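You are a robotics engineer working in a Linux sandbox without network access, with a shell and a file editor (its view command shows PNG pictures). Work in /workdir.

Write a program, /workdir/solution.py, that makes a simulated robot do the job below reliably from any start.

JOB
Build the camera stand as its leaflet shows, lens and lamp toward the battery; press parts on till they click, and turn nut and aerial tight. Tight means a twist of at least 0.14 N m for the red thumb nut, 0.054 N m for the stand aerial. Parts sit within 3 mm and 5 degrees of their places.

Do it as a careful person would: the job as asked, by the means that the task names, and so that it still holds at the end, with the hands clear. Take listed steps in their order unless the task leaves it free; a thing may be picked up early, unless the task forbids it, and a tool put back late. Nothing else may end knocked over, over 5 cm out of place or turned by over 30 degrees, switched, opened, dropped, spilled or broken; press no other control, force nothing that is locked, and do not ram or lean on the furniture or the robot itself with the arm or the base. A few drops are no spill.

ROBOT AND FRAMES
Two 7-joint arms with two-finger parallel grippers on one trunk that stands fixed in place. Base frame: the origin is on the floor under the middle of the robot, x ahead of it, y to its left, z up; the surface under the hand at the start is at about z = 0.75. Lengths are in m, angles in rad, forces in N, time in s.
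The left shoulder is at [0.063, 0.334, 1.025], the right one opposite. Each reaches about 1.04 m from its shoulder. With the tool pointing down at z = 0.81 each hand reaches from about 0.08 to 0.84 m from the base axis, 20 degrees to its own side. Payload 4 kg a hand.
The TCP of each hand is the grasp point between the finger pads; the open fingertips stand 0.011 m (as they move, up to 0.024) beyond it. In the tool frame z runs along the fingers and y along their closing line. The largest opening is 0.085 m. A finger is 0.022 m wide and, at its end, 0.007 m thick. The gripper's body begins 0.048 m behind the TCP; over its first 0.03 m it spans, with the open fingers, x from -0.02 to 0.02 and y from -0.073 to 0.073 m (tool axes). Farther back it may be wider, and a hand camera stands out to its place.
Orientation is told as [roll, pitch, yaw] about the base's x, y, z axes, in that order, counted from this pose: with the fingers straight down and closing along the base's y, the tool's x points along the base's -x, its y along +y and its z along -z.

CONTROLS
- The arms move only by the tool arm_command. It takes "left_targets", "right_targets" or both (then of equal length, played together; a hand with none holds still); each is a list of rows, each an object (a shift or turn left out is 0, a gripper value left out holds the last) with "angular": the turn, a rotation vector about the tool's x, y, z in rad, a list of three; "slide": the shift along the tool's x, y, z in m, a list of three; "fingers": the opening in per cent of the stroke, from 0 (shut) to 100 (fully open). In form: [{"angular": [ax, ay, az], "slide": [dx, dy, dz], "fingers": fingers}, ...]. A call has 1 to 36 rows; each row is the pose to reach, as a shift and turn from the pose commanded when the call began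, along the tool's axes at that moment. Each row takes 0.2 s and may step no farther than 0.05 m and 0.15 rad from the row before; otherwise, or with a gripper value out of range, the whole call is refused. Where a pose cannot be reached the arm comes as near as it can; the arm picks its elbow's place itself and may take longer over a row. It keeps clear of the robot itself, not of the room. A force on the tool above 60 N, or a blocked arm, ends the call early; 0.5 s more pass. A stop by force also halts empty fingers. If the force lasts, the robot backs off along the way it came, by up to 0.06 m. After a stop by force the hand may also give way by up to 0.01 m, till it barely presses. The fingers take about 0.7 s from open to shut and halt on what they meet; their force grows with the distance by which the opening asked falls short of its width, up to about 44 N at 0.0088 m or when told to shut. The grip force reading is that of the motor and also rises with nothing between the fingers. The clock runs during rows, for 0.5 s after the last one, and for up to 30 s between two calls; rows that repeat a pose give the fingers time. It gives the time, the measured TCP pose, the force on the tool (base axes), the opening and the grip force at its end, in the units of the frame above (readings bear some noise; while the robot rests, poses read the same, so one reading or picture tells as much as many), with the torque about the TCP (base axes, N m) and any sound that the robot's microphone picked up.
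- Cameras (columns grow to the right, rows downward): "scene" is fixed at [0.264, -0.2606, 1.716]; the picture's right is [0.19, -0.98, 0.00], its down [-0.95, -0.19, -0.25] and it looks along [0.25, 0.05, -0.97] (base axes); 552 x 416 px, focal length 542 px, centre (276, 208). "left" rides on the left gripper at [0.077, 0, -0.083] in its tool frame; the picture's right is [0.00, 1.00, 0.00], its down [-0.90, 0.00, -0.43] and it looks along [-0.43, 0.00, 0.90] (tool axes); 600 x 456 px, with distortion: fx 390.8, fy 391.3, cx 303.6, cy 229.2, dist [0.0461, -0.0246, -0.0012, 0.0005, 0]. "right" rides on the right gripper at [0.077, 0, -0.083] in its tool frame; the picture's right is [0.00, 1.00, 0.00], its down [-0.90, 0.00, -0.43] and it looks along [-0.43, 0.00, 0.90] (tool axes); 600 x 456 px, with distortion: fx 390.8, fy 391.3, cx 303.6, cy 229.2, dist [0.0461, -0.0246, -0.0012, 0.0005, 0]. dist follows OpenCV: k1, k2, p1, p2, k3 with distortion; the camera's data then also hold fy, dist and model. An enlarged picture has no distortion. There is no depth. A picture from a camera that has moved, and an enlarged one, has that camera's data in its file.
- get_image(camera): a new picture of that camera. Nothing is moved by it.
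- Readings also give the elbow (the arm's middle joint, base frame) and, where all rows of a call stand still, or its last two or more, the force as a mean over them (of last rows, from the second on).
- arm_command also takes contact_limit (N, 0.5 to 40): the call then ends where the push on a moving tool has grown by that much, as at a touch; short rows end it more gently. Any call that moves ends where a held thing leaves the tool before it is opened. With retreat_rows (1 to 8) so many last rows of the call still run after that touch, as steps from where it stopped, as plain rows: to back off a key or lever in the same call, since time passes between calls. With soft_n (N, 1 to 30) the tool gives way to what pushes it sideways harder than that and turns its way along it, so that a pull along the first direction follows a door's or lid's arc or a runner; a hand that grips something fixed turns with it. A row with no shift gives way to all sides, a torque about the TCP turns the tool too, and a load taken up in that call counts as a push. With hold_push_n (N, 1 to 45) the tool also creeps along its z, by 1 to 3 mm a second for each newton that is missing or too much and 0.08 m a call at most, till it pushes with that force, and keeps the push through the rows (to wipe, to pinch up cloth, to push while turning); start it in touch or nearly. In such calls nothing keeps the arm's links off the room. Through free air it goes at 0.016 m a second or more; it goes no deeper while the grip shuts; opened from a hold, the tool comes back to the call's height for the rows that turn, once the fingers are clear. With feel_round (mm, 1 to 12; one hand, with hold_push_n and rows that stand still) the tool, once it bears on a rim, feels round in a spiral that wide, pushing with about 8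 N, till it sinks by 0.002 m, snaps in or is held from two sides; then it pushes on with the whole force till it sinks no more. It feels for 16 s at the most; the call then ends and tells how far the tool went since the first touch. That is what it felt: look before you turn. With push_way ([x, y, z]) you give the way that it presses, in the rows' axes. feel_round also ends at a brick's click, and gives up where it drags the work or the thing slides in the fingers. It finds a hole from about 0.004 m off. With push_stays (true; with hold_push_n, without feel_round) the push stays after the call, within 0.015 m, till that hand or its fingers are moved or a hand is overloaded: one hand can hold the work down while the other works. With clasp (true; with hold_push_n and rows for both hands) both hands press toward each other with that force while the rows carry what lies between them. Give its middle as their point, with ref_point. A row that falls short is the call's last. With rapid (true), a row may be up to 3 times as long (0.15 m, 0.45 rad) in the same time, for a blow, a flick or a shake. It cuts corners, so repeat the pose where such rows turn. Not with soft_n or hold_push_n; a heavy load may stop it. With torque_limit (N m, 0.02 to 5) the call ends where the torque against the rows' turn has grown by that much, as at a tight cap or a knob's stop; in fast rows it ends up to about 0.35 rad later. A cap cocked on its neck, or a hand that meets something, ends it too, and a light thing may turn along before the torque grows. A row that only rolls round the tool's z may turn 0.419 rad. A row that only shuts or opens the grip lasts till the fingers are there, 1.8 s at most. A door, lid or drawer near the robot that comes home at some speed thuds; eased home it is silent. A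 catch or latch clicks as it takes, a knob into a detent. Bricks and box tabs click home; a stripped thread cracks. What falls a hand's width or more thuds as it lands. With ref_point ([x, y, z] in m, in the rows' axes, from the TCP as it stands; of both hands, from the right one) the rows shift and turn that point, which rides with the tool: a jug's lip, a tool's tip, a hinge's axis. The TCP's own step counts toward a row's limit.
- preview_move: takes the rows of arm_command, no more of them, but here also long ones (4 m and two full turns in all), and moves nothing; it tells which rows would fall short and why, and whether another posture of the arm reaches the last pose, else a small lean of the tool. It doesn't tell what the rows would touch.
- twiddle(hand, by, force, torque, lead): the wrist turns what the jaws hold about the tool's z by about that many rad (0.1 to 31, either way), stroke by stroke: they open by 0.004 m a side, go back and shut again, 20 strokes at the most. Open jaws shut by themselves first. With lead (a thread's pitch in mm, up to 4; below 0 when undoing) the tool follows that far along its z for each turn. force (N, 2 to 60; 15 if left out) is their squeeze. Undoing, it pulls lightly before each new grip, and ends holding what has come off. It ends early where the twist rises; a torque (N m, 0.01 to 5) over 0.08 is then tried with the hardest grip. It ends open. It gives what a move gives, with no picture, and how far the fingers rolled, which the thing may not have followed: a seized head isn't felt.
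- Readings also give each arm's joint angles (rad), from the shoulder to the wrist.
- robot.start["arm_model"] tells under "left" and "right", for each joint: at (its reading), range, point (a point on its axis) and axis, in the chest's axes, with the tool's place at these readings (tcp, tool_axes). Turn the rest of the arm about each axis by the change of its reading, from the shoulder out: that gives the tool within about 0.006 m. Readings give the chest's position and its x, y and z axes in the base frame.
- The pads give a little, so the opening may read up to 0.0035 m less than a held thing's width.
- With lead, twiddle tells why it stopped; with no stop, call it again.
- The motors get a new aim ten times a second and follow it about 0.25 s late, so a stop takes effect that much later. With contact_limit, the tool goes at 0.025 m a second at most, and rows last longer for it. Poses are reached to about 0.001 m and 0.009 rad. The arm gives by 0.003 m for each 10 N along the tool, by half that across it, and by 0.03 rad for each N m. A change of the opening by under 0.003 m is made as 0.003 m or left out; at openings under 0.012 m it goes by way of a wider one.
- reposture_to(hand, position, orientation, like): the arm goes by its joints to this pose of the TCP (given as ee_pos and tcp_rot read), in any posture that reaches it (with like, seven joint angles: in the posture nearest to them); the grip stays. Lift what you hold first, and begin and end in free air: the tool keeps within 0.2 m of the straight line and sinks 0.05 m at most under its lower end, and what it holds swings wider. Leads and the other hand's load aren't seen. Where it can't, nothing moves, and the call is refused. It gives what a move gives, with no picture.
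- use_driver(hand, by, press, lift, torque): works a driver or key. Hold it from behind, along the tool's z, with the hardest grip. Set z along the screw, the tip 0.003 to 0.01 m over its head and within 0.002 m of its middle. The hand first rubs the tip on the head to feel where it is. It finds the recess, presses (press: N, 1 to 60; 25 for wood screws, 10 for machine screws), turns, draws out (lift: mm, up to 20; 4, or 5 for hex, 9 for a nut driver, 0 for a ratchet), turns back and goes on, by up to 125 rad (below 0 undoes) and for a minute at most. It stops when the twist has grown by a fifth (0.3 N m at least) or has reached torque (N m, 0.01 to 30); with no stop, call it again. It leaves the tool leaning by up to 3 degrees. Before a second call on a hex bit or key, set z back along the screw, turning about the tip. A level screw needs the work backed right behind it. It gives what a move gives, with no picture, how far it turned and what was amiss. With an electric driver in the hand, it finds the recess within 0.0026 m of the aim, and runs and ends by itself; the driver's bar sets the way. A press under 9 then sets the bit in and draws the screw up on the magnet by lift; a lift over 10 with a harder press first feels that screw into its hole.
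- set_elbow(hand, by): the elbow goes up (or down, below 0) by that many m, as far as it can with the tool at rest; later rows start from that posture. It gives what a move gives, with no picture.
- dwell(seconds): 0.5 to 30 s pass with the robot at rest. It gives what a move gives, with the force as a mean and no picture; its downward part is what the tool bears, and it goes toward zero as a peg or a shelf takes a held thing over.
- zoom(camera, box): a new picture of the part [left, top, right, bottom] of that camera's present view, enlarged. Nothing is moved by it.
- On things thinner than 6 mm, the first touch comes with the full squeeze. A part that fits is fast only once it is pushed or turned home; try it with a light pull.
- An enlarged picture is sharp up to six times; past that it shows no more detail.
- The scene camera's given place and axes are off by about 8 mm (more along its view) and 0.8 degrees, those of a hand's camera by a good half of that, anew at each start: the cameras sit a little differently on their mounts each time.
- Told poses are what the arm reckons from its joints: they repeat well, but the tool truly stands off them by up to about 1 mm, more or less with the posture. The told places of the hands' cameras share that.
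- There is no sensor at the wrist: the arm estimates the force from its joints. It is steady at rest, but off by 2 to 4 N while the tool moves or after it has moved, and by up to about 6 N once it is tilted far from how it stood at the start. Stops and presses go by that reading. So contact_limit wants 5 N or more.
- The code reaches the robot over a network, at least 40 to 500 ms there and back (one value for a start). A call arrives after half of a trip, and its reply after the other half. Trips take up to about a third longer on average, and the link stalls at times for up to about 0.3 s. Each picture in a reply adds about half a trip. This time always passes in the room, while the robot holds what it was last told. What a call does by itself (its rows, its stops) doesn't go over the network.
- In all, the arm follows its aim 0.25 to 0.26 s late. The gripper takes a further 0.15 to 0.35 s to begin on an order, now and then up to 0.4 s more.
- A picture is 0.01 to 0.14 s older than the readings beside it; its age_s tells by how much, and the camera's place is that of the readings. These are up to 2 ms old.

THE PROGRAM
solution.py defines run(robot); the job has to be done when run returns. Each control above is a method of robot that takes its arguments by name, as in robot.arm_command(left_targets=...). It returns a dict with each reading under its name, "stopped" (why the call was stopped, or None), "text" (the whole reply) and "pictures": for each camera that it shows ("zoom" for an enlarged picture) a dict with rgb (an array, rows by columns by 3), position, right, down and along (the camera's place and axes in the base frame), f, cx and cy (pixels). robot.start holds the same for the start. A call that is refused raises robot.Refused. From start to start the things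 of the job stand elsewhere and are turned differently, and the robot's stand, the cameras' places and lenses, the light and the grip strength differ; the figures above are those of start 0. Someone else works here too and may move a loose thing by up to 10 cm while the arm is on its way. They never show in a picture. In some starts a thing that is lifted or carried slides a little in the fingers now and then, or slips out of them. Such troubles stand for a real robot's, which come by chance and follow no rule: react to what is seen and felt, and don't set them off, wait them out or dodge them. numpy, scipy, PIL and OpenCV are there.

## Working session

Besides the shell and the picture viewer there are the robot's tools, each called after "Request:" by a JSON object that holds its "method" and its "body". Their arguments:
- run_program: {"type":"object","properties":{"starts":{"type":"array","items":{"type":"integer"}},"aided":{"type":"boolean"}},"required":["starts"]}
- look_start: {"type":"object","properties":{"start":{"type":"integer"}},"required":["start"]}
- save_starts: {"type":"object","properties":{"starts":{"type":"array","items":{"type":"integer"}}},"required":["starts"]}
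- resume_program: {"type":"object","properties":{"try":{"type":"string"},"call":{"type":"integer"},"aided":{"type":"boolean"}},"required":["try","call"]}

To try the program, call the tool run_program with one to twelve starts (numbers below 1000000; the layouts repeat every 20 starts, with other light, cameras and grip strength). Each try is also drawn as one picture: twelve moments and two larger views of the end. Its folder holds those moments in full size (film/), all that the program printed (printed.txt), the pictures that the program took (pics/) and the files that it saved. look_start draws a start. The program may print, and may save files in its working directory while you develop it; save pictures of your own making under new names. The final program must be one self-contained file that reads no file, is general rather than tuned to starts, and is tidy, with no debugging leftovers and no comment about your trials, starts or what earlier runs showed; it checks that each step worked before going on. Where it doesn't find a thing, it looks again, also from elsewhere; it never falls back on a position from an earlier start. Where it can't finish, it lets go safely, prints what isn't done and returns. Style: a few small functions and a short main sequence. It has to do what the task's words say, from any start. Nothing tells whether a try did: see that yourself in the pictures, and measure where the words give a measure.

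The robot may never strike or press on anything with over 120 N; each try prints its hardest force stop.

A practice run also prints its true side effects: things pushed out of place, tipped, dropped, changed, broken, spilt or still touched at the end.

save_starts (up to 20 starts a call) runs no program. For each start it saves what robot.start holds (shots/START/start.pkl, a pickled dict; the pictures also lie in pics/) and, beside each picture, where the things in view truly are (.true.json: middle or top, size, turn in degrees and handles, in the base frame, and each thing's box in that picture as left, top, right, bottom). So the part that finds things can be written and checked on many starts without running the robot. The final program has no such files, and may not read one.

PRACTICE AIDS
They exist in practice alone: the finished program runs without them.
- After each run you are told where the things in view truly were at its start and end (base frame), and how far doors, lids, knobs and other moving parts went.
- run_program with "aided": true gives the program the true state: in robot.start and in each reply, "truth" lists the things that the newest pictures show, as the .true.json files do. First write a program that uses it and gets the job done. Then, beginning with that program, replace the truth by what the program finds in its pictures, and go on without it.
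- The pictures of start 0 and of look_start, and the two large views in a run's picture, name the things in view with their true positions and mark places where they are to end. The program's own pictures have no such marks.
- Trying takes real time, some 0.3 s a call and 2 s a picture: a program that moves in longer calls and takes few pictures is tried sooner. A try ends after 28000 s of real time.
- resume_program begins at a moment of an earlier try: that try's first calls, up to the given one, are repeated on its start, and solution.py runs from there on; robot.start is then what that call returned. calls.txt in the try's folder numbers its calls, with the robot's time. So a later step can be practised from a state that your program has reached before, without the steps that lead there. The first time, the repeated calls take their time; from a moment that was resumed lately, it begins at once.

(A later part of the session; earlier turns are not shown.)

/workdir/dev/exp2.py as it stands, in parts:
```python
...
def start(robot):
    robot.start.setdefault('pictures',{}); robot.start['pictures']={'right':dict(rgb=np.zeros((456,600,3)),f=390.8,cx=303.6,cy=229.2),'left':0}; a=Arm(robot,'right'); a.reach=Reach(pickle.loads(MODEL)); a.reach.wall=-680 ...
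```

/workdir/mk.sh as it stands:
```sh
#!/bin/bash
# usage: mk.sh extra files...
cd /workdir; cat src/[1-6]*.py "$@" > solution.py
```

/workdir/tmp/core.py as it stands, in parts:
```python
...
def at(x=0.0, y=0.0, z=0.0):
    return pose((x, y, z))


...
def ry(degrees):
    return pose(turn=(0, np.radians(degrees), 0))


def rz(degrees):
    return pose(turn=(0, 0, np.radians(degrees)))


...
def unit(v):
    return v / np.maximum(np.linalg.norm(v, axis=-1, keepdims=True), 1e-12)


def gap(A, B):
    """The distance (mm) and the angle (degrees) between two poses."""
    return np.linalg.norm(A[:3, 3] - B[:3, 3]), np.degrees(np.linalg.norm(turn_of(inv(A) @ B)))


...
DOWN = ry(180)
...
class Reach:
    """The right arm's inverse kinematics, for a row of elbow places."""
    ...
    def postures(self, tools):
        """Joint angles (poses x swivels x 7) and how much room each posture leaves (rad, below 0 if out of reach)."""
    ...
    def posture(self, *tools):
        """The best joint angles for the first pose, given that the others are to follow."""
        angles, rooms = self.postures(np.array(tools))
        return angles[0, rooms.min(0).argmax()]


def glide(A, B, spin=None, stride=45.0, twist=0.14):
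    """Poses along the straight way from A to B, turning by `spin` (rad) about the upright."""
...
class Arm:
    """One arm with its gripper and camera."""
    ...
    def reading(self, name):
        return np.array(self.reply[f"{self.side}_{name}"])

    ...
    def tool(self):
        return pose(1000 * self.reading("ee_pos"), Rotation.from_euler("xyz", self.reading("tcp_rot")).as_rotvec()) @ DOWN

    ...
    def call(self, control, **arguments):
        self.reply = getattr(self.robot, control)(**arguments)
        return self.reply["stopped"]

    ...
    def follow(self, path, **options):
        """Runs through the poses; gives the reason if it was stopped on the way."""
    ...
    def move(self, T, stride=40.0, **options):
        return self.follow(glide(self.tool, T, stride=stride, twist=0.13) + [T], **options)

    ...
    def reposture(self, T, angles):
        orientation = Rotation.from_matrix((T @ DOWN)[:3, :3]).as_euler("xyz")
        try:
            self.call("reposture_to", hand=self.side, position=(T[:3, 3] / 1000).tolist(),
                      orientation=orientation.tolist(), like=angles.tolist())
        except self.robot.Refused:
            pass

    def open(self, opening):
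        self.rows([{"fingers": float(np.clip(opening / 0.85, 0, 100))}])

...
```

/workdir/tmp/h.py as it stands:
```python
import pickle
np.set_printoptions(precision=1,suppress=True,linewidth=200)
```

```bash
cd /workdir && python3 - <<'E'
import pickle,glob,numpy as np,sys
sys.path.insert(0,'dev')
from show import *
np.set_printoptions(precision=2,suppress=True,linewidth=200)
for k in list(range(26))+[40,41,62,63,104,205]:
    s=pickle.load(open(f'shots/{k}/start.pkl','rb')); R=Reach(s); R.wall=-900; T=at(*(1000*np.array(s['right_ee_pos'])))@DOWN
    print(k,np.array(s['right_ee_pos']),np.array(s['right_joint angles']),'q7n',R.posture(T)[6].round(2),np.array(s['right_elbow']),'L',np.array(s['left_ee_pos']),R.shoulder.round())
E
```

```text
0 [ 0.43 -0.52  1.07] [-0.01  0.28  0.65  1.51 -0.17  1.41 -2.48] q7n -2.46 [ 0.18 -0.34  1.43] L [0.38 0.03 1.03] [  60. -335. 1025.]
1 [ 0.45 -0.43  1.08] [ 0.64  0.36  1.28  1.53 -0.35  1.51 -2.49] q7n -2.5 [ 0.19 -0.24  1.42] L [0.51 0.48 1.03] [  63. -334. 1025.]
2 [ 0.48 -0.58  1.  ] [-0.22  0.49  0.5   1.42 -0.23  1.29 -2.4 ] q7n -2.42 [ 0.25 -0.38  1.4 ] L [ 0.38 -0.03  1.01] [  59. -335. 1025.]
3 [ 0.47 -0.44  1.02] [ 0.39  0.38  0.93  1.61 -0.31  1.31 -2.56] q7n -2.47 [ 0.21 -0.28  1.41] L [0.45 0.09 1.03] [  62. -335. 1025.]
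4 [ 0.5  -0.52  1.03] [ 0.06  0.48  0.75  1.41 -0.33  1.38 -2.44] q7n -2.55 [ 0.26 -0.33  1.4 ] L [0.37 0.03 1.05] [  60. -335. 1025.]
5 [ 0.36 -0.48  1.08] [-0.01  0.05  0.48  1.69 -0.02  1.41 -2.65] q7n -2.48 [ 0.09 -0.34  1.45] L [ 0.54 -0.04  1.06] [  60. -335. 1025.]
6 [ 0.37 -0.48  1.09] [-0.01  0.08  0.49  1.64 -0.04  1.44 -2.64] q7n -2.49 [ 0.1  -0.34  1.44] L [ 0.38 -0.    1.09] [  60. -335. 1025.]
7 [ 0.44 -0.53  1.1 ] [ 0.02  0.32  0.74  1.37 -0.21  1.53 -2.44] q7n -2.47 [ 0.2  -0.34  1.42] L [0.54 0.04 1.08] [  60. -335. 1024.]
8 [ 0.33 -0.51  1.06] [-0.3   0.06  0.32  1.77 -0.02  1.32 -2.52] q7n -2.57 [ 0.08 -0.34  1.44] L [ 0.38 -0.    1.04] [  58. -335. 1025.]
9 [ 0.45 -0.63  1.  ] [-0.41  0.49  0.39  1.39 -0.19  1.3  -2.33] q7n -2.5 [ 0.24 -0.42  1.4 ] L [0.52 0.46 1.04] [  58. -335. 1025.]
10 [ 0.45 -0.55  1.03] [-0.13  0.39  0.57  1.49 -0.21  1.33 -2.42] q7n -2.43 [ 0.22 -0.36  1.41] L [ 0.38 -0.03  1.  ] [  59. -335. 1025.]
11 [ 0.45 -0.45  1.07] [ 0.49  0.38  1.16  1.51 -0.35  1.48 -2.47] q7n -2.45 [ 0.2  -0.26  1.41] L [0.38 0.02 1.02] [  62. -335. 1025.]
12 [ 0.51 -0.35  1.02] [ 0.66  0.52  1.13  1.52 -0.47  1.4  -2.64] q7n -2.53 [ 0.23 -0.21  1.39] L [0.54 0.07 1.07] [  63. -334. 1025.]
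13 [ 0.41 -0.36  1.08] [ 1.97 -0.65  1.31  1.67  0.63  1.64  2.47] q7n -2.62 [ 0.17 -0.56  1.36] L [0.38 0.03 1.01] [  65. -328. 1025.]
14 [ 0.45 -0.44  1.1 ] [ 0.49  0.3   1.06  1.48 -0.26  1.52 -2.58] q7n -2.49 [ 0.18 -0.28  1.43] L [ 0.37 -0.05  1.09] [  62. -335. 1025.]
15 [ 0.41 -0.48  1.08] [ 0.3   0.19  0.86  1.58 -0.14  1.43 -2.57] q7n -2.55 [ 0.14 -0.31  1.44] L [ 0.54 -0.01  1.08] [  62. -335. 1025.]
16 [ 0.43 -0.57  1.1 ] [-0.2   0.32  0.54  1.32 -0.16  1.54 -2.42] q7n -2.41 [ 0.19 -0.36  1.42] L [0.54 0.03 1.09] [  59. -335. 1025.]
17 [ 0.48 -0.41  1.03] [ 0.68  0.59  1.44  1.58 -0.58  1.49 -2.35] q7n -2.55 [ 0.25 -0.19  1.37] L [0.54 0.07 1.09] [  64. -334. 1025.]
18 [ 0.49 -0.54  1.04] [ 0.01  0.47  0.77  1.37 -0.32  1.43 -2.4 ] q7n -2.5 [ 0.26 -0.33  1.4 ] L [0.38 0.02 1.03] [  60. -335. 1025.]
19 [ 0.49 -0.35  1.08] [ 0.72  0.46  1.22  1.42 -0.43  1.55 -2.67] q7n -2.56 [ 0.21 -0.21  1.4 ] L [0.38 0.03 1.03] [  64. -334. 1025.]
20 [ 0.47 -0.53  1.04] [-0.01  0.39  0.66  1.45 -0.24  1.38 -2.46] q7n -2.5 [ 0.22 -0.34  1.41] L [ 0.38 -0.01  1.03] [  60. -335. 1025.]
21 [ 0.52 -0.56  1.03] [-0.08  0.56  0.71  1.24 -0.36  1.47 -2.39] q7n -2.5 [ 0.29 -0.36  1.38] L [0.38 0.   1.02] [  60. -335. 1025.]
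22 [ 0.4  -0.48  1.1 ] [ 0.13  0.16  0.65  1.54 -0.1   1.47 -2.61] q7n -2.54 [ 0.13 -0.33  1.44] L [ 0.38 -0.02  1.02] [  61. -335. 1025.]
23 [ 0.44 -0.32  1.09] [-0.87  0.54 -1.5   1.49  0.53  1.6   2.54] q7n 2.7 [ 0.19 -0.5   1.39] L [0.54 0.03 1.07] [  56. -333. 1025.]
24 [ 0.48 -0.4   1.06] [ 0.49  0.38  0.97  1.5  -0.31  1.42 -2.65] q7n -2.59 [ 0.2  -0.26  1.41] L [0.54 0.03 1.09] [  63. -335. 1025.]
25 [ 0.5  -0.56  1.  ] [-0.14  0.52  0.57  1.39 -0.28  1.31 -2.42] q7n -2.47 [ 0.27 -0.37  1.39] L [0.51 0.48 1.03] [  59. -335. 1025.]
40 [ 0.52 -0.53  1.02] [ 0.01  0.55  0.73  1.32 -0.36  1.41 -2.44] q7n -2.56 [ 0.28 -0.33  1.38] L [0.5  0.5  0.99] [  60. -335. 1025.]
41 [ 0.44 -0.44  1.06] [ 0.38  0.27  0.9   1.58 -0.22  1.39 -2.61] q7n -2.44 [ 0.17 -0.29  1.43] L [0.51 0.48 1.02] [  62. -335. 1025.]
62 [ 0.37 -0.53  1.1 ] [-0.18  0.12  0.46  1.56 -0.05  1.47 -2.5 ] q7n -2.37 [ 0.11 -0.35  1.44] L [ 0.37 -0.04  1.1 ] [  59. -335. 1025.]
63 [ 0.45 -0.36  1.05] [ 0.83  0.36  1.28  1.65 -0.35  1.39 -2.65] q7n -2.63 [ 0.17 -0.22  1.42] L [0.46 0.04 1.01] [  64. -333. 1025.]
104 [ 0.41 -0.35  1.1 ] [ 2.   -0.63  1.32  1.6   0.61  1.69  2.49] q7n -2.66 [ 0.17 -0.55  1.37] L [0.54 0.08 0.99] [  65. -328. 1025.]
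205 [ 0.51 -0.54  1.  ] [-0.03  0.53  0.67  1.4  -0.33  1.33 -2.43] q7n -2.52 [ 0.27 -0.34  1.39] L [0.51 0.48 1.04] [  60. -335. 1025.]
```

```bash
cd /workdir && cp tmp/t.py tmp/survey_t.py && cat > tmp/t.py <<'E'
def run(robot):
    a=Arm(robot,'right'); a.reach=Reach(robot.start); a.reach.wall=-2000; l=Arm(robot,'left')
    l.move(at(380,420,1100)@DOWN)
    def rep(tag):
        q=a.reading('joint angles'); A,r=a.reach.postures(a.tool[None]); e=a.reading('elbow')*1000
        w=a.tool[:3,3]-a.reach.hand*a.tool[:3,2]; line=unit(w-a.reach.shoulder); up=unit([0,0,1]-line*line[2]); o=e-a.reach.shoulder
        print(tag,'swivel',np.degrees(np.arctan2(o@np.cross(line,up),o@up)).round(),'elbow y',e[1].round(),'q',(q*10).round().astype(int),'q7nom',A[0,4,6].round(1),a.reply['stopped'] or '')
    for yaw in (0,60,120,180,240,300,240,120,30):
        T=at(520,-450,950)@rz(yaw)@DOWN; a.follow(glide(a.tool,T)+[T]); rep(yaw)
    a.call('set_elbow',hand='right',by=0.3); rep('set')
    a.move(a.tool@at(z=-30)); rep('up'); a.move(a.tool@at(z=30)); rep('down')
    for yaw in (120,240):
        T=at(520,-450,950)@rz(yaw)@DOWN; a.follow(glide(a.tool,T)+[T]); rep(yaw)
    a.call('set_elbow',hand='right',by=0.3); rep('set')
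    a.move(a.tool@at(z=-30)); rep('up'); a.move(a.tool@at(z=30)); rep('down')
    for sl in (50,0,-35,0):
        T=at(520,-450,950)@rz(240)@ry(sl)@DOWN; a.follow(glide(a.tool,T)+[T]); rep(('tilt',sl))
    T=at(520,-450,950)@rz(90)@DOWN; a.follow(glide(a.tool,T)+[T]); rep(90)
    for sl in (-35,0,30,0):
        T=at(520,-450,950)@rz(90)@ry(sl)@DOWN; a.follow(glide(a.tool,T)+[T]); rep(('tilt',sl))
    for T in (at(400,-100,950)@rz(280)@DOWN,at(600,-500,950)@rz(10)@DOWN,at(600,-500,950)@rz(200)@DOWN,at(350,-300,950)@rz(60)@DOWN):
        t=a.reply['t']; a.reposture(T,a.reach.posture(T)); rep('repo'); print(gap(a.tool,T),a.reply['t']-t)
E
./mk.sh tmp/h.py tmp/t.py; python3 -c "import solution"
```

```text
(no output)
```

Request:
{"method": "run_program", "body": {"starts": [2]}}

```text
start 2: the program ran to its end; ended at 103 s after 32 calls; force stops 0; side effects: none; picture: runs/024_start2/film.png
truly, at the start (base frame, m): stand foot middle [0.616, -0.393, 0.77], turned -177.0 degrees; stand bridge middle [0.581, -0.569, 0.759], turned -88.0 degrees; lamp filter middle [0.615, -0.175, 0.781], turned 0.0 degrees; stand battery middle [0.335, -0.441, 0.758], turned 37.0 degrees; stand aerial middle [0.555, -0.175, 0.791], turned -90.0 degrees; stand column middle [0.712, -0.488, 0.805], turned -74.0 degrees; red thumb nut middle [0.466, -0.246, 0.757], turned -1.0 degrees; stand camera middle [0.688, -0.122, 0.768], turned 46.0 degrees; stand lamp middle [0.346, -0.266, 0.766], turned -85.0 degrees; plug-in microphone middle [0.436, -0.466, 0.758], turned -39.0 degrees; thumb nut middle [0.46, -0.05, 0.757], turned -90.0 degrees; pack cover middle [0.48, 0.1, 0.754], turned -90.0 degrees; pack base middle [0.565, 0.1, 0.8], turned -90.0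 degrees; contact board middle [0.605, -0.05, 0.754], turned 0.0 degrees; battery cell middle [0.69, 0.019, 0.786], turned -90.0 degrees; battery cell middle [0.69, 0.052, 0.786], turned -90.0 degrees
truly, at the end (base frame, m): stand foot middle [0.616, -0.393, 0.77], turned -177.0 degrees; stand bridge middle [0.581, -0.569, 0.759], turned -88.0 degrees; lamp filter middle [0.615, -0.175, 0.781], turned 0.0 degrees; stand battery middle [0.335, -0.441, 0.758], turned 37.0 degrees; stand aerial middle [0.555, -0.175, 0.791], turned -90.0 degrees; stand column middle [0.712, -0.488, 0.805], turned -74.0 degrees; red thumb nut middle [0.466, -0.246, 0.757], turned -1.0 degrees; stand camera middle [0.688, -0.122, 0.768], turned 46.0 degrees; stand lamp middle [0.346, -0.266, 0.766], turned -85.0 degrees; plug-in microphone middle [0.436, -0.466, 0.758], turned -39.0 degrees; thumb nut middle [0.46, -0.05, 0.757], turned -90.0 degrees; contact board middle [0.605, -0.05, 0.754], turned 0.0 degrees; cell spacer middle [0.605, 0.25, 0.755], turned 0.0 degrees
y -326.0 q [  1   5   5  16  -2  11 -27] q7nom -2.9 
60 swivel -6.0 elbow y -356.0 q [ -1   5   2  16  -1  11 -17] q7nom -1.9 
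120 swivel 1.0 elbow y -388.0 q [-3  5  0 15  0 11 -8] q7nom -0.8 
180 swivel 9.0 elbow y -419.0 q [-4  5 -3 15  1 11  1] q7nom 0.2 
240 swivel 18.0 elbow y -457.0 q [-6  5 -5 15  3 11 11] q7nom 1.3 
300 swivel 27.0 elbow y -495.0 q [-7  6 -8 15  5 12 20] q7nom 2.3 
240 swivel 18.0 elbow y -457.0 q [-6  5 -5 15  3 11 10] q7nom 1.3 
120 swivel 2.0 elbow y -389.0 q [-3  5  0 15  0 11 -8] q7nom -0.8 
30 swivel -10.0 elbow y -341.0 q [  0   5   4  16  -2  11 -22] q7nom -2.4 
set swivel -10.0 elbow y -341.0 q [  0   5   4  16  -2  11 -22] q7nom -2.4 
up swivel -10.0 elbow y -340.0 q [  0   5   4  15  -2  12 -22] q7nom -2.4 
down swivel -10.0 elbow y -341.0 q [  0   5   4  16  -2  11 -22] q7nom -2.4 
120 swivel 1.0 elbow y -387.0 q [-3  5  0 15  0 11 -8] q7nom -0.8 
240 swivel 17.0 elbow y -456.0 q [-6  5 -5 15  3 11 11] q7nom 1.3 
set swivel 12.0 elbow y -431.0 q [-5  5 -4 15  2 11 11] q7nom 1.3 
up swivel 11.0 elbow y -426.0 q [-5  5 -4 15  2 12 12] q7nom 1.3 
down swivel 11.0 elbow y -430.0 q [-5  5 -4 15  2 11 11] q7nom 1.3 
('tilt', 50) swivel 30.0 elbow y -604.0 q [-12   8  -8  17  -5  10  20] q7nom 2.3 
('tilt', 0) swivel 11.0 elbow y -429.0 q [-5  5 -3 15  2 11 11] q7nom 1.3 
('tilt', -35) swivel 7.0 elbow y -342.0 q [ 0  7 -1 13  6 15  8] q7nom 0.8 
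('tilt', 0) swivel 11.0 elbow y -429.0 q [-5  5 -3 15  2 11 11] q7nom 1.3 
90 swivel -8.0 elbow y -347.0 q [ -1   5   3  16  -2  11 -12] q7nom -1.3 
('tilt', -35) swivel -4.0 elbow y -464.0 q [-5  7  1 14 -6 15 -8] q7nom -0.8 
('tilt', 0) swivel -9.0 elbow y -347.0 q [ -1   5   3  16  -2  11 -12] q7nom -1.3 
('tilt', 30) swivel -14.0 elbow y -252.0 q [  4   5   5  17   3  10 -17] q7nom -2.0 
('tilt', 0) swivel -8.0 elbow y -350.0 q [ -1   5   3  16  -1  11 -12] q7nom -1.3 
repo swivel 1.0 elbow y -255.0 q [ 6  3  0 18  0 10 12] q7nom 1.1 
(np.float64(0.5744562646538197), np.float64(0.33404978358000975)) 7.599999999999994
repo swivel -16.0 elbow y -361.0 q [ -1   7   4  12  -3  13 -25] q7nom -2.7 
(np.float64(0.632455532033586), np.float64(0.28806504640540237)) 11.299999999999997
repo swivel 2.0 elbow y -418.0 q [-3  7  0 12  0 13  6] q7nom 0.6 
(np.float64(0.28284271247460296), np.float64(0.22963453702373327)) 9.900000000000006
repo swivel -0.0 elbow y -330.0 q [  2   1   1  21   0   9 -22] q7nom -2.2 
(np.float64(0.519615242270672), np.float64(0.2177338350592985)) 9.099999999999994
```

```bash
cd /workdir && ls -la . src dev tmp | head -100
```

```text
.:
total 76
drwxr-xr-x  9 agent agent  4096 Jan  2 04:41 .
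drwxr-xr-x 22 root  root   4096 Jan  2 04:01 ..
drwxr-xr-x  2 agent agent  4096 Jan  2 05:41 dev
-rwxr-xr-x  1 agent agent    92 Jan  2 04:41 mk.sh
drwxr-xr-x  2 agent agent  4096 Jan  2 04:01 pics
drwxr-xr-x 23 agent agent  4096 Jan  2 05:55 runs
drwxr-xr-x 34 agent agent  4096 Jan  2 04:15 shots
-rw-r--r--  1 agent agent 29868 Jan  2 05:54 solution.py
drwxr-xr-x  2 agent agent  4096 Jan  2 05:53 src
drwxr-xr-x  3 agent agent  4096 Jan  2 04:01 start0
drwxr-xr-x  2 agent agent  4096 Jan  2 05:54 tmp

dev:
total 52
drwxr-xr-x 2 agent agent 4096 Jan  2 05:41 .
drwxr-xr-x 9 agent agent 4096 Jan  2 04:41 ..
-rw-r--r-- 1 agent agent 1496 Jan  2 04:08 base.py
-rw-r--r-- 1 agent agent 3187 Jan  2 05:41 bundle.py
-rw-r--r-- 1 agent agent 3536 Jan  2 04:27 exp.py
-rw-r--r-- 1 agent agent 6122 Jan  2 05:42 exp2.py
-rw-r--r-- 1 agent agent 3340 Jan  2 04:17 kin.py
-rw-r--r-- 1 agent agent 4484 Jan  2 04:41 model.py
-rw-r--r-- 1 agent agent 1438 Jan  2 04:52 show.py
-rw-r--r-- 1 agent agent 7155 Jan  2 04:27 vis.py

src:
total 48
drwxr-xr-x 2 agent agent 4096 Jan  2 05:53 .
drwxr-xr-x 9 agent agent 4096 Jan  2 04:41 ..
-rw-r--r-- 1 agent agent 1527 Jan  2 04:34 1_geometry.py
-rw-r--r-- 1 agent agent 6421 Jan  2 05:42 2_shapes.py
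-rw-r--r-- 1 agent agent 6913 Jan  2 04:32 3_sight.py
-rw-r--r-- 1 agent agent  701 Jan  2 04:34 4_search.py
-rw-r--r-- 1 agent agent 7037 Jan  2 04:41 5_arm.py
-rw-r--r-- 1 agent agent 5540 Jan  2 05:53 6_plan.py

tmp:
total 16664
drwxr-xr-x 2 agent agent    4096 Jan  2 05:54 .
drwxr-xr-x 9 agent agent    4096 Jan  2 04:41 ..
-rw-r--r-- 1 agent agent 1917536 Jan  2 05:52 a.png
-rw-r--r-- 1 agent agent 1657087 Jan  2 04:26 b.png
-rw-r--r-- 1 agent agent    2216 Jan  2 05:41 b1.py
-rw-r--r-- 1 agent agent 1421571 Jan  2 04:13 c.png
-rw-r--r-- 1 agent agent   28139 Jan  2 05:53 core.py
-rw-r--r-- 1 agent agent 1423611 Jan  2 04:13 d.png
-rw-r--r-- 1 agent agent     278 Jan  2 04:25 eye0.pkl
-rw-r--r-- 1 agent agent      75 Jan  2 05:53 h.py
-rw-r--r-- 1 agent agent     983 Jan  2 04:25 m1.py
-rw-r--r-- 1 agent agent    2248 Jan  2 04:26 m2.py
-rw-r--r-- 1 agent agent 1109053 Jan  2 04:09 row0.png
-rw-r--r-- 1 agent agent 1167403 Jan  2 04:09 row1.png
-rw-r--r-- 1 agent agent 1175587 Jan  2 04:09 row2.png
-rw-r--r-- 1 agent agent 2159685 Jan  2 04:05 scenes0.png
-rw-r--r-- 1 agent agent 2103345 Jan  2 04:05 scenes12.png
-rw-r--r-- 1 agent agent  713209 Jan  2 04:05 scenes18.png
-rw-r--r-- 1 agent agent 2112514 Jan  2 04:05 scenes6.png
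-rw-r--r-- 1 agent agent    1206 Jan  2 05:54 survey_t.py
-rw-r--r-- 1 agent agent    1654 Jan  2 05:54 t.py
-rw-r--r-- 1 agent agent    1373 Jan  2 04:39 w.py
-rw-r--r-- 1 agent agent     608 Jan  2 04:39 w2.py
```

```bash
cd /workdir && cat mk.sh && cat src/1_geometry.py src/2_shapes.py
```

```text
#!/bin/bash
# usage: mk.sh extra files...
cd /workdir; cat src/[1-6]*.py "$@" > solution.py
import collections
import itertools

import cv2
import numpy as np
from scipy.spatial.transform import Rotation

# ---------------------------------------------------------------- geometry
# Poses are 4 x 4 matrices. Lengths are in millimetres throughout; only the calls to the robot use metres.

TABLE = 750.0
inv = np.linalg.inv


def pose(shift=(0, 0, 0), turn=(0, 0, 0)):
    T = np.eye(4)
    T[:3, :3] = cv2.Rodrigues(np.array(turn, float))[0]
    T[:3, 3] = shift
    return T


def at(x=0.0, y=0.0, z=0.0):
    return pose((x, y, z))


def rx(degrees):
    return pose(turn=(np.radians(degrees), 0, 0))


def ry(degrees):
    return pose(turn=(0, np.radians(degrees), 0))


def rz(degrees):
    return pose(turn=(0, 0, np.radians(degrees)))


def turn_of(T):
    return Rotation.from_matrix(T[:3, :3]).as_rotvec()


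def apply(T, points):
    """The points (n x 3) as seen from outside the frame T, or outside each of a stack of frames."""
    return points @ np.swapaxes(T[..., :3, :3], -1, -2) + T[..., None, :3, 3]


def unit(v):
    return v / np.maximum(np.linalg.norm(v, axis=-1, keepdims=True), 1e-12)


def gap(A, B):
    """The distance (mm) and the angle (degrees) between two poses."""
    return np.linalg.norm(A[:3, 3] - B[:3, 3]), np.degrees(np.linalg.norm(turn_of(inv(A) @ B)))


def wrap(angle):
    return (angle + np.pi) % (2 * np.pi) - np.pi


def heading(T):
    """The compass direction (rad) of a tool's closing line."""
    return np.arctan2(-T[0, 1], T[1, 1])


HERE = np.eye(4)
DOWN = ry(180)


# ---------------------------------------------------------------- shapes

def rect(width, depth):
    return np.array([[1, -1], [1, 1], [-1, 1], [-1, -1]]) * [width / 2, depth / 2]


def ring(diameter, sides=24):
    angles = (np.arange(sides) + 0.5) * 2 * np.pi / sides
    return np.c_[np.cos(angles), np.sin(angles)] * diameter / 2


class Solid:
    """A convex body between a lower and an upper outline. Without height it is a mark drawn on a face."""

    def __init__(self, lower, upper, z0, z1, colour, place, bevel=0.0):
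        count = len(lower)
        low, high = apply(place, np.c_[lower, [z0] * count]), apply(place, np.c_[upper, [z1] * count])
        next_low, next_high = np.roll(low, -1, 0), np.roll(high, -1, 0)
        up = np.tile(place[:3, 2], (count, 1))
        self.flat, self.colour, self.bevel, self.corners = z0 == z1, colour, bevel, np.r_[low, high]
        side = up if self.flat else unit(np.cross(next_low - low, high - low))
        self.normals = np.r_[side, up[:1], -up[:1]]
        self.offsets = (self.normals * np.r_[low, high[:1], low[:1]]).sum(1)
        self.edges = [(high, next_high, side, up, count < 13 or (side[0] @ up[0]) < 0.3 or self.flat)]
        if not self.flat:
            self.edges += [(low, next_low, side, -up, count < 13 or (side[0] @ up[0]) > -0.3),
                           (low, high, np.roll(side, 1, 0), side, count < 9)]

    def entry(self, points, rays):
        """How far each ray runs until it enters the body; infinity where it misses."""
        rate = rays @ self.normals.T
        run = (self.offsets - 0.05 - points @ self.normals.T) / np.where(np.abs(rate) < 1e-9, 1e-9, rate)
        enter, leave = np.where(rate < 0, run, -1e9).max(1), np.where(rate >= 0, run, 1e9).min(1)
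        return np.where(leave > np.maximum(enter, 0.2), enter, np.inf)


def box(width, depth, z0, z1, colour=None, place=HERE, bevel=0.7):
    return Solid(rect(width, depth), rect(width, depth), z0, z1, colour, place, bevel)


def rod(lower, upper, z0, z1, colour=None, place=HERE, sides=24):
    return Solid(ring(lower, sides), ring(upper, sides), z0, z1, colour, place)


def mark(outline, place, colour=None):
    return Solid(outline, outline, 0, 0, colour, place)


class Shape:
    """Solids and marks, with sample points along all their edges."""

    def __init__(self, *pieces, spacing=1.5):
        self.pieces = pieces
        self.solids = [piece for piece in pieces if not piece.flat]
        self.corners = np.vstack([solid.corners for solid in self.solids])
        self.middle = (self.corners.min(0) + self.corners.max(0)) / 2
        samples = []
        for piece in pieces:
            for starts, ends, first, second, sharp in piece.edges:
                for a, b, n1, n2 in zip(starts, ends, first, second):
                    count = max(1, int(np.linalg.norm(b - a) / spacing))
                    samples += [np.r_[a + (i + 0.5) / count * (b - a), unit(b - a), n1, n2, piece.bevel, sharp]
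                                for i in range(count)]
        self.samples = np.array(samples)

    def hides(self, points, eye):
        rays, reach = unit(eye - points), np.linalg.norm(eye - points, axis=1)
        return np.any([solid.entry(points, rays) < reach for solid in self.solids], axis=0)

    def contour(self, eye):
        """The edge points that show from the eye, and the edges' directions there."""
        points, along, n1, n2, bevel, sharp = np.split(self.samples, [3, 6, 9, 12, 13], axis=1)
        rays = unit(eye - points)
        front1, front2 = (rays * n1).sum(1) > 0, (rays * n2).sum(1) > 0
        rim = front1 != front2
        shown = rim | (front1 & front2 & (sharp[:, 0] > 0))
        shown[shown] = ~self.hides(points[shown], eye)
        out, across = n1 + n2, unit(np.cross(rays, along))
        across *= np.sign((across * out).sum(1))[:, None]
        rounded = points + bevel * (np.where(rim[:, None], across, unit(out)) - out)
        return rounded[shown], along[shown]


# Each part stands upright in its own frame: the origin is in its underside and its front looks along -y.
FRONT, BACK = rx(90), rx(-90)
SHAPES = {
    "foot": Shape(box(150, 110, 1.2, 20, "grey", bevel=3),
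                  box(36, 36, 20, 40, "grey", at(0, 20)), mark(rect(27.5, 27.5), at(0, 20, 40), "black"),
                  box(48.8, 24.8, 20, 36, "black", at(0, -36)), mark(rect(43.5, 19.6), at(0, -36, 36), "black"),
                  rod(5.6, 5.6, 20, 27.6, "brass", at(58, -36)), spacing=2.5),
    "battery": Shape(box(40, 16, 0, 48, "blue", bevel=1), mark(rect(32, 20.4), at(0, -8, 31.8) @ FRONT, "white"),
                     mark(rect(32, 20.4), at(0, 8, 31.8) @ BACK, "white")),
    "aerial": Shape(rod(12.6, 12.6, 0, 12, "brass"), rod(12.3, 12.7, 12, 31, "black"), rod(12.7, 8.7, 31, 71, "black"),
                    rod(8.7, 7, 71, 74.7, "black")),
    "column": Shape(box(24, 24, 0, 85, "steel"), box(14, 14, 85, 94, "steel"), rod(6, 6, 94, 109, "steel")),
    "bridge": Shape(box(164, 30, 0, 10, "black"), mark(rect(14.7, 14.7), at(0, 0, 10)),
                    box(17.6, 10.4, 10, 18.7, "white", at(-58)), box(17.6, 10.4, 10, 18.7, "white", at(58))),
    "nut": Shape(rod(17.5, 17.5, 0, 3.4, "red"), rod(26.6, 26.6, 3.4, 14, "red", sides=12),
                 mark(ring(6.6), at(0, 0, 14)), spacing=1),
    "camera": Shape(box(42, 30, 0, 10, "white"), box(42, 30, 10, 32, "white"), box(42, 30, 32, 48, "white"),
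                    rod(24.7, 24.7, 0, 7, "black", at(0, -15, 27) @ FRONT),
                    mark(ring(4.3), at(0, 0, 47.9)), mark(ring(6.7), at(13, 6, 48), "black"),
                    mark(rect(19.5, 12), rx(180))),
    "lamp": Shape(box(50, 32.8, 0, 11, "black", at(0, -4.4), bevel=1), box(50, 24, 11, 51.7, "black", bevel=1),
                  *[box(3.4, 8.8, 11, 46, "black", at(x, -16.4), bevel=0.5) for x in (-23.2, 23.2)],
                  *[box(4.4, 3.3, 11, 44, "black", at(x, -19), bevel=0.5) for x in (-19.3, 19.3)],
                  mark(rect(38, 34), at(0, -12.2, 31.7) @ FRONT, "white"), mark(rect(19.5, 12), rx(180))),
    "filter": Shape(box(41.9, 4.2, 0, 53.7, "orange", bevel=0.5)),
    "microphone": Shape(rod(3.4, 3.4, 1, 14, "brass"), rod(13, 13, 14, 40, "steel"), rod(13, 20.7, 40, 43.1, "black"),
                        rod(20.7, 20.7, 43.1, 56.7, "black"), rod(20.7, 15, 56.7, 60, "black"), spacing=1),
    "rack": Shape(box(180, 40, 0, 20, "grey"), spacing=3),
}
```

```bash
cd /workdir && cat src/3_sight.py src/4_search.py
```

```text
# ---------------------------------------------------------------- pictures

MOUNT = at(77.5, -0.9, -83.5) @ ry(-25.47) @ rz(90)


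def fingertip(opening):
    """How far the fingertips stand beyond the TCP."""
    return np.sqrt(57.0 ** 2 - (opening / 2 - 5.5) ** 2) - 32.5


def hand_boxes(opening):
    """The hand as boxes in the tool frame: width, depth, lowest z, highest z, and x, y of the middle."""
    tip, half = fingertip(opening), opening / 2
    boxes = [(40, 84, -100, -48, 0, 0), (76, 76, -300, -98, 0, 0), (24, 38, -118, -81, -44, 0),
             (36, 32, -113, -83, 79, 0), (40, 90, -162, -141, 57, 0)]
    for side in (-1, 1):
        boxes += [(22, 7, tip - 38, tip, 0, side * (half + 3.5)), (20, 7, tip - 42, tip - 6, 0, side * (half + 10.5)),
                  (30, 31, tip - 60, tip - 39, 0, side * (half + 16.5)), (40, 50, -90, tip - 60, 0, side * 49)]
    return boxes


class View:
    """A picture from the hand camera, free of distortion. `correction` takes the told camera pose to the true one."""

    correction = HERE

    def __init__(self, picture, opening):
        self.rgb, self.f, self.centre = picture["rgb"], picture["f"], np.array([picture["cx"], picture["cy"]])
        if "dist" in picture:
            lens = np.array([[self.f, 0, picture["cx"]], [0, picture["fy"], picture["cy"]], [0, 0, 1]])
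            ideal = np.array([[self.f, 0, picture["cx"]], [0, self.f, picture["cy"]], [0, 0, 1]])
            maps = cv2.initUndistortRectifyMap(lens, np.array(picture["dist"]), None, ideal,
                                               self.rgb.shape[1::-1], cv2.CV_32FC1)
            self.rgb = cv2.remap(self.rgb, *maps, cv2.INTER_LINEAR, borderMode=cv2.BORDER_REPLICATE)
        axes = Rotation.from_matrix(np.array([picture["right"], picture["down"], picture["along"]]).T)
        self.told = pose(1000 * np.array(picture["position"]), axes.as_rotvec())
        self.tool = self.told @ inv(MOUNT)
        self.tone = cv2.GaussianBlur(np.log(self.rgb.astype(np.float32) + 25), (0, 0), 0.8)
        self.fingers = Shape(*[box(w + 2, d + 2, z0, z1 + 1, place=at(x, y))
                               for w, d, z0, z1, x, y in hand_boxes(opening)[5:]], spacing=1e3)

    @property
    def camera(self):
        return self.told @ View.correction

    def pixels(self, seen):
        """Where points given in the camera's frame fall in the picture."""
        return self.centre + self.f * seen[..., :2] / np.maximum(seen[..., 2:], 1)

    def within(self, pixels):
        return ((pixels > 3) & (pixels < np.array(self.rgb.shape[1::-1]) - 4)).all(-1)

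    def nearest_edges(self, pixels, normals, reach):
        """For each pixel the offset of the likeliest edge along its normal, and that edge's contrast."""
        steps = np.arange(-reach - 2, reach + 3)
        profile = 0
        for aside in (-2, 0, 2):
            line = (pixels + aside * normals[:, ::-1] * [1, -1])[:, None] + steps[:, None] * normals[:, None]
            profile = profile + cv2.remap(self.tone, line.astype(np.float32), None, cv2.INTER_LINEAR,
                                          borderMode=cv2.BORDER_REPLICATE) / 3
        slope, steps = np.linalg.norm(profile[:, 2:] - profile[:, :-2], axis=2), steps[2:-2]
        before, here, after = slope[:, :-2], slope[:, 1:-1], slope[:, 2:]
        merit = np.where((here >= before) & (here > after), here / (here + 0.15), 0) * np.exp(-(steps / reach) ** 2)
        best = np.arange(len(pixels)), merit.argmax(1)
        bend = np.minimum(before[best] - 2 * here[best] + after[best], -1e-6)
        offsets = steps[best[1]] + np.clip((before[best] - after[best]) / bend / 2, -0.5, 0.5)
        return offsets, np.where(merit[best] > 0, here[best], 0)

    def match(self, shape, T, reach, blockers=()):
        """Pairs the shape's contour with edges in the picture up to `reach` mm off.

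        Gives the contour points (camera frame), the way each is measured, how far off it is (mm) and the contrast.
        """
        camera = self.camera
        points, along = shape.contour((inv(T) @ camera)[:3, 3])
        into = inv(camera) @ T
        seen = apply(into, points)
        shown = self.within(self.pixels(seen))
        for other, place in [(self.fingers, self.tool), *blockers]:
            eye = (inv(place) @ camera)[:3, 3]
            shown[shown] = ~other.hides(apply(inv(place) @ T, points[shown]), eye)
        if not shown.any():
            return np.zeros((0, 3)), np.zeros((0, 3)), np.zeros(0), np.zeros(0)
        seen, along = seen[shown], along[shown] @ into[:3, :3].T
        normals = unit(self.pixels(seen + 0.1 * along) - self.pixels(seen))[:, ::-1] * [1, -1]
        scale = self.f / seen[:, 2]
        offsets, contrast = self.nearest_edges(self.pixels(seen), normals, max(2, round(reach * scale.mean())))
        ways = np.c_[normals, -(normals * seen[:, :2]).sum(1) / seen[:, 2]]
        return seen, ways, offsets / scale, contrast


ON_TABLE = (30, 30, 0.01, 0.01, 0.01, 500)
FINE = (3, 2, 1.5, 1, 0.7, 0.7)
COARSE = (8, 6, 4) + FINE


def fit(views, shape, T, freedom=ON_TABLE, frame=None, reaches=FINE, blockers=(), calibrate=False):
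    """Moves the pose T until the shape's contour lies on the edges in all views.

    `freedom` is how far it may be expected to shift (mm) and turn (mrad) along the axes of `frame`.
    With `calibrate` the camera's place on the hand is fitted too. Gives the pose and the share of contour found.
    """
    frame = pose(T[:3, 3]) if frame is None else frame
    stiffness = np.diag(0.2 / np.r_[freedom, (5, 5, 5, 8, 8, 8) if calibrate else [1e-6] * 6] ** 2)
    first, mounted, total, found = T, View.correction, np.zeros(12), 0.0
    for reach in reaches:
        slopes, misses, contrasts = [], [], []
        for view in views:
            seen, ways, off, contrast = view.match(shape, T, reach, blockers)
            into = inv(frame) @ view.camera
            local, local_ways = apply(into, seen), ways @ into[:3, :3].T
            slopes.append(np.c_[local_ways, np.cross(local, local_ways) / 1000, -ways, -np.cross(seen, ways) / 1000])
            misses.append(off)
            contrasts.append(contrast)
        J, miss, contrast = np.vstack(slopes), np.concatenate(misses), np.concatenate(contrasts)
        if len(miss) < 12:
            return first, 0.0
        step = np.zeros(12)
        for _ in range(5):
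            weight = (contrast / (contrast + 0.1)) ** 2 / (1 + (3 * (miss - J @ step) / reach) ** 2) ** 2
            step = np.linalg.solve(J.T @ (J * weight[:, None]) + stiffness, J.T @ (weight * miss) - stiffness @ total)
        total += step
        T = frame @ pose(total[:3], total[3:6] / 1000) @ inv(frame) @ first
        if calibrate:
            View.correction = mounted @ pose(total[6:9], total[9:] / 1000)
        found = np.mean(np.minimum(contrast / 0.08, 1) ** 2 * (np.abs(miss - J @ step) < 0.6 * reach))
    return T, found


# ---------------------------------------------------------------- finding things

CELL, CORNER, MAP = 2.5, np.array([100.0, -850.0]), (360, 460)


def cells(points):
    """The map's row and column under each point."""
    index = np.clip(np.round((points[..., :2] - CORNER) / CELL).astype(int), 0, np.array(MAP) - 1)
    return index[..., 0], index[..., 1]


def disc(radius):
    return cv2.getStructuringElement(cv2.MORPH_ELLIPSE, (2 * round(radius / CELL) + 1,) * 2)


def footprint(points):
    """A map that is 1 inside the points' outline."""
    outline = cv2.convexHull(np.stack(cells(points)[::-1], -1).astype(np.int32))
    return cv2.fillConvexPoly(np.zeros(MAP, np.uint8), outline, 1)
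```

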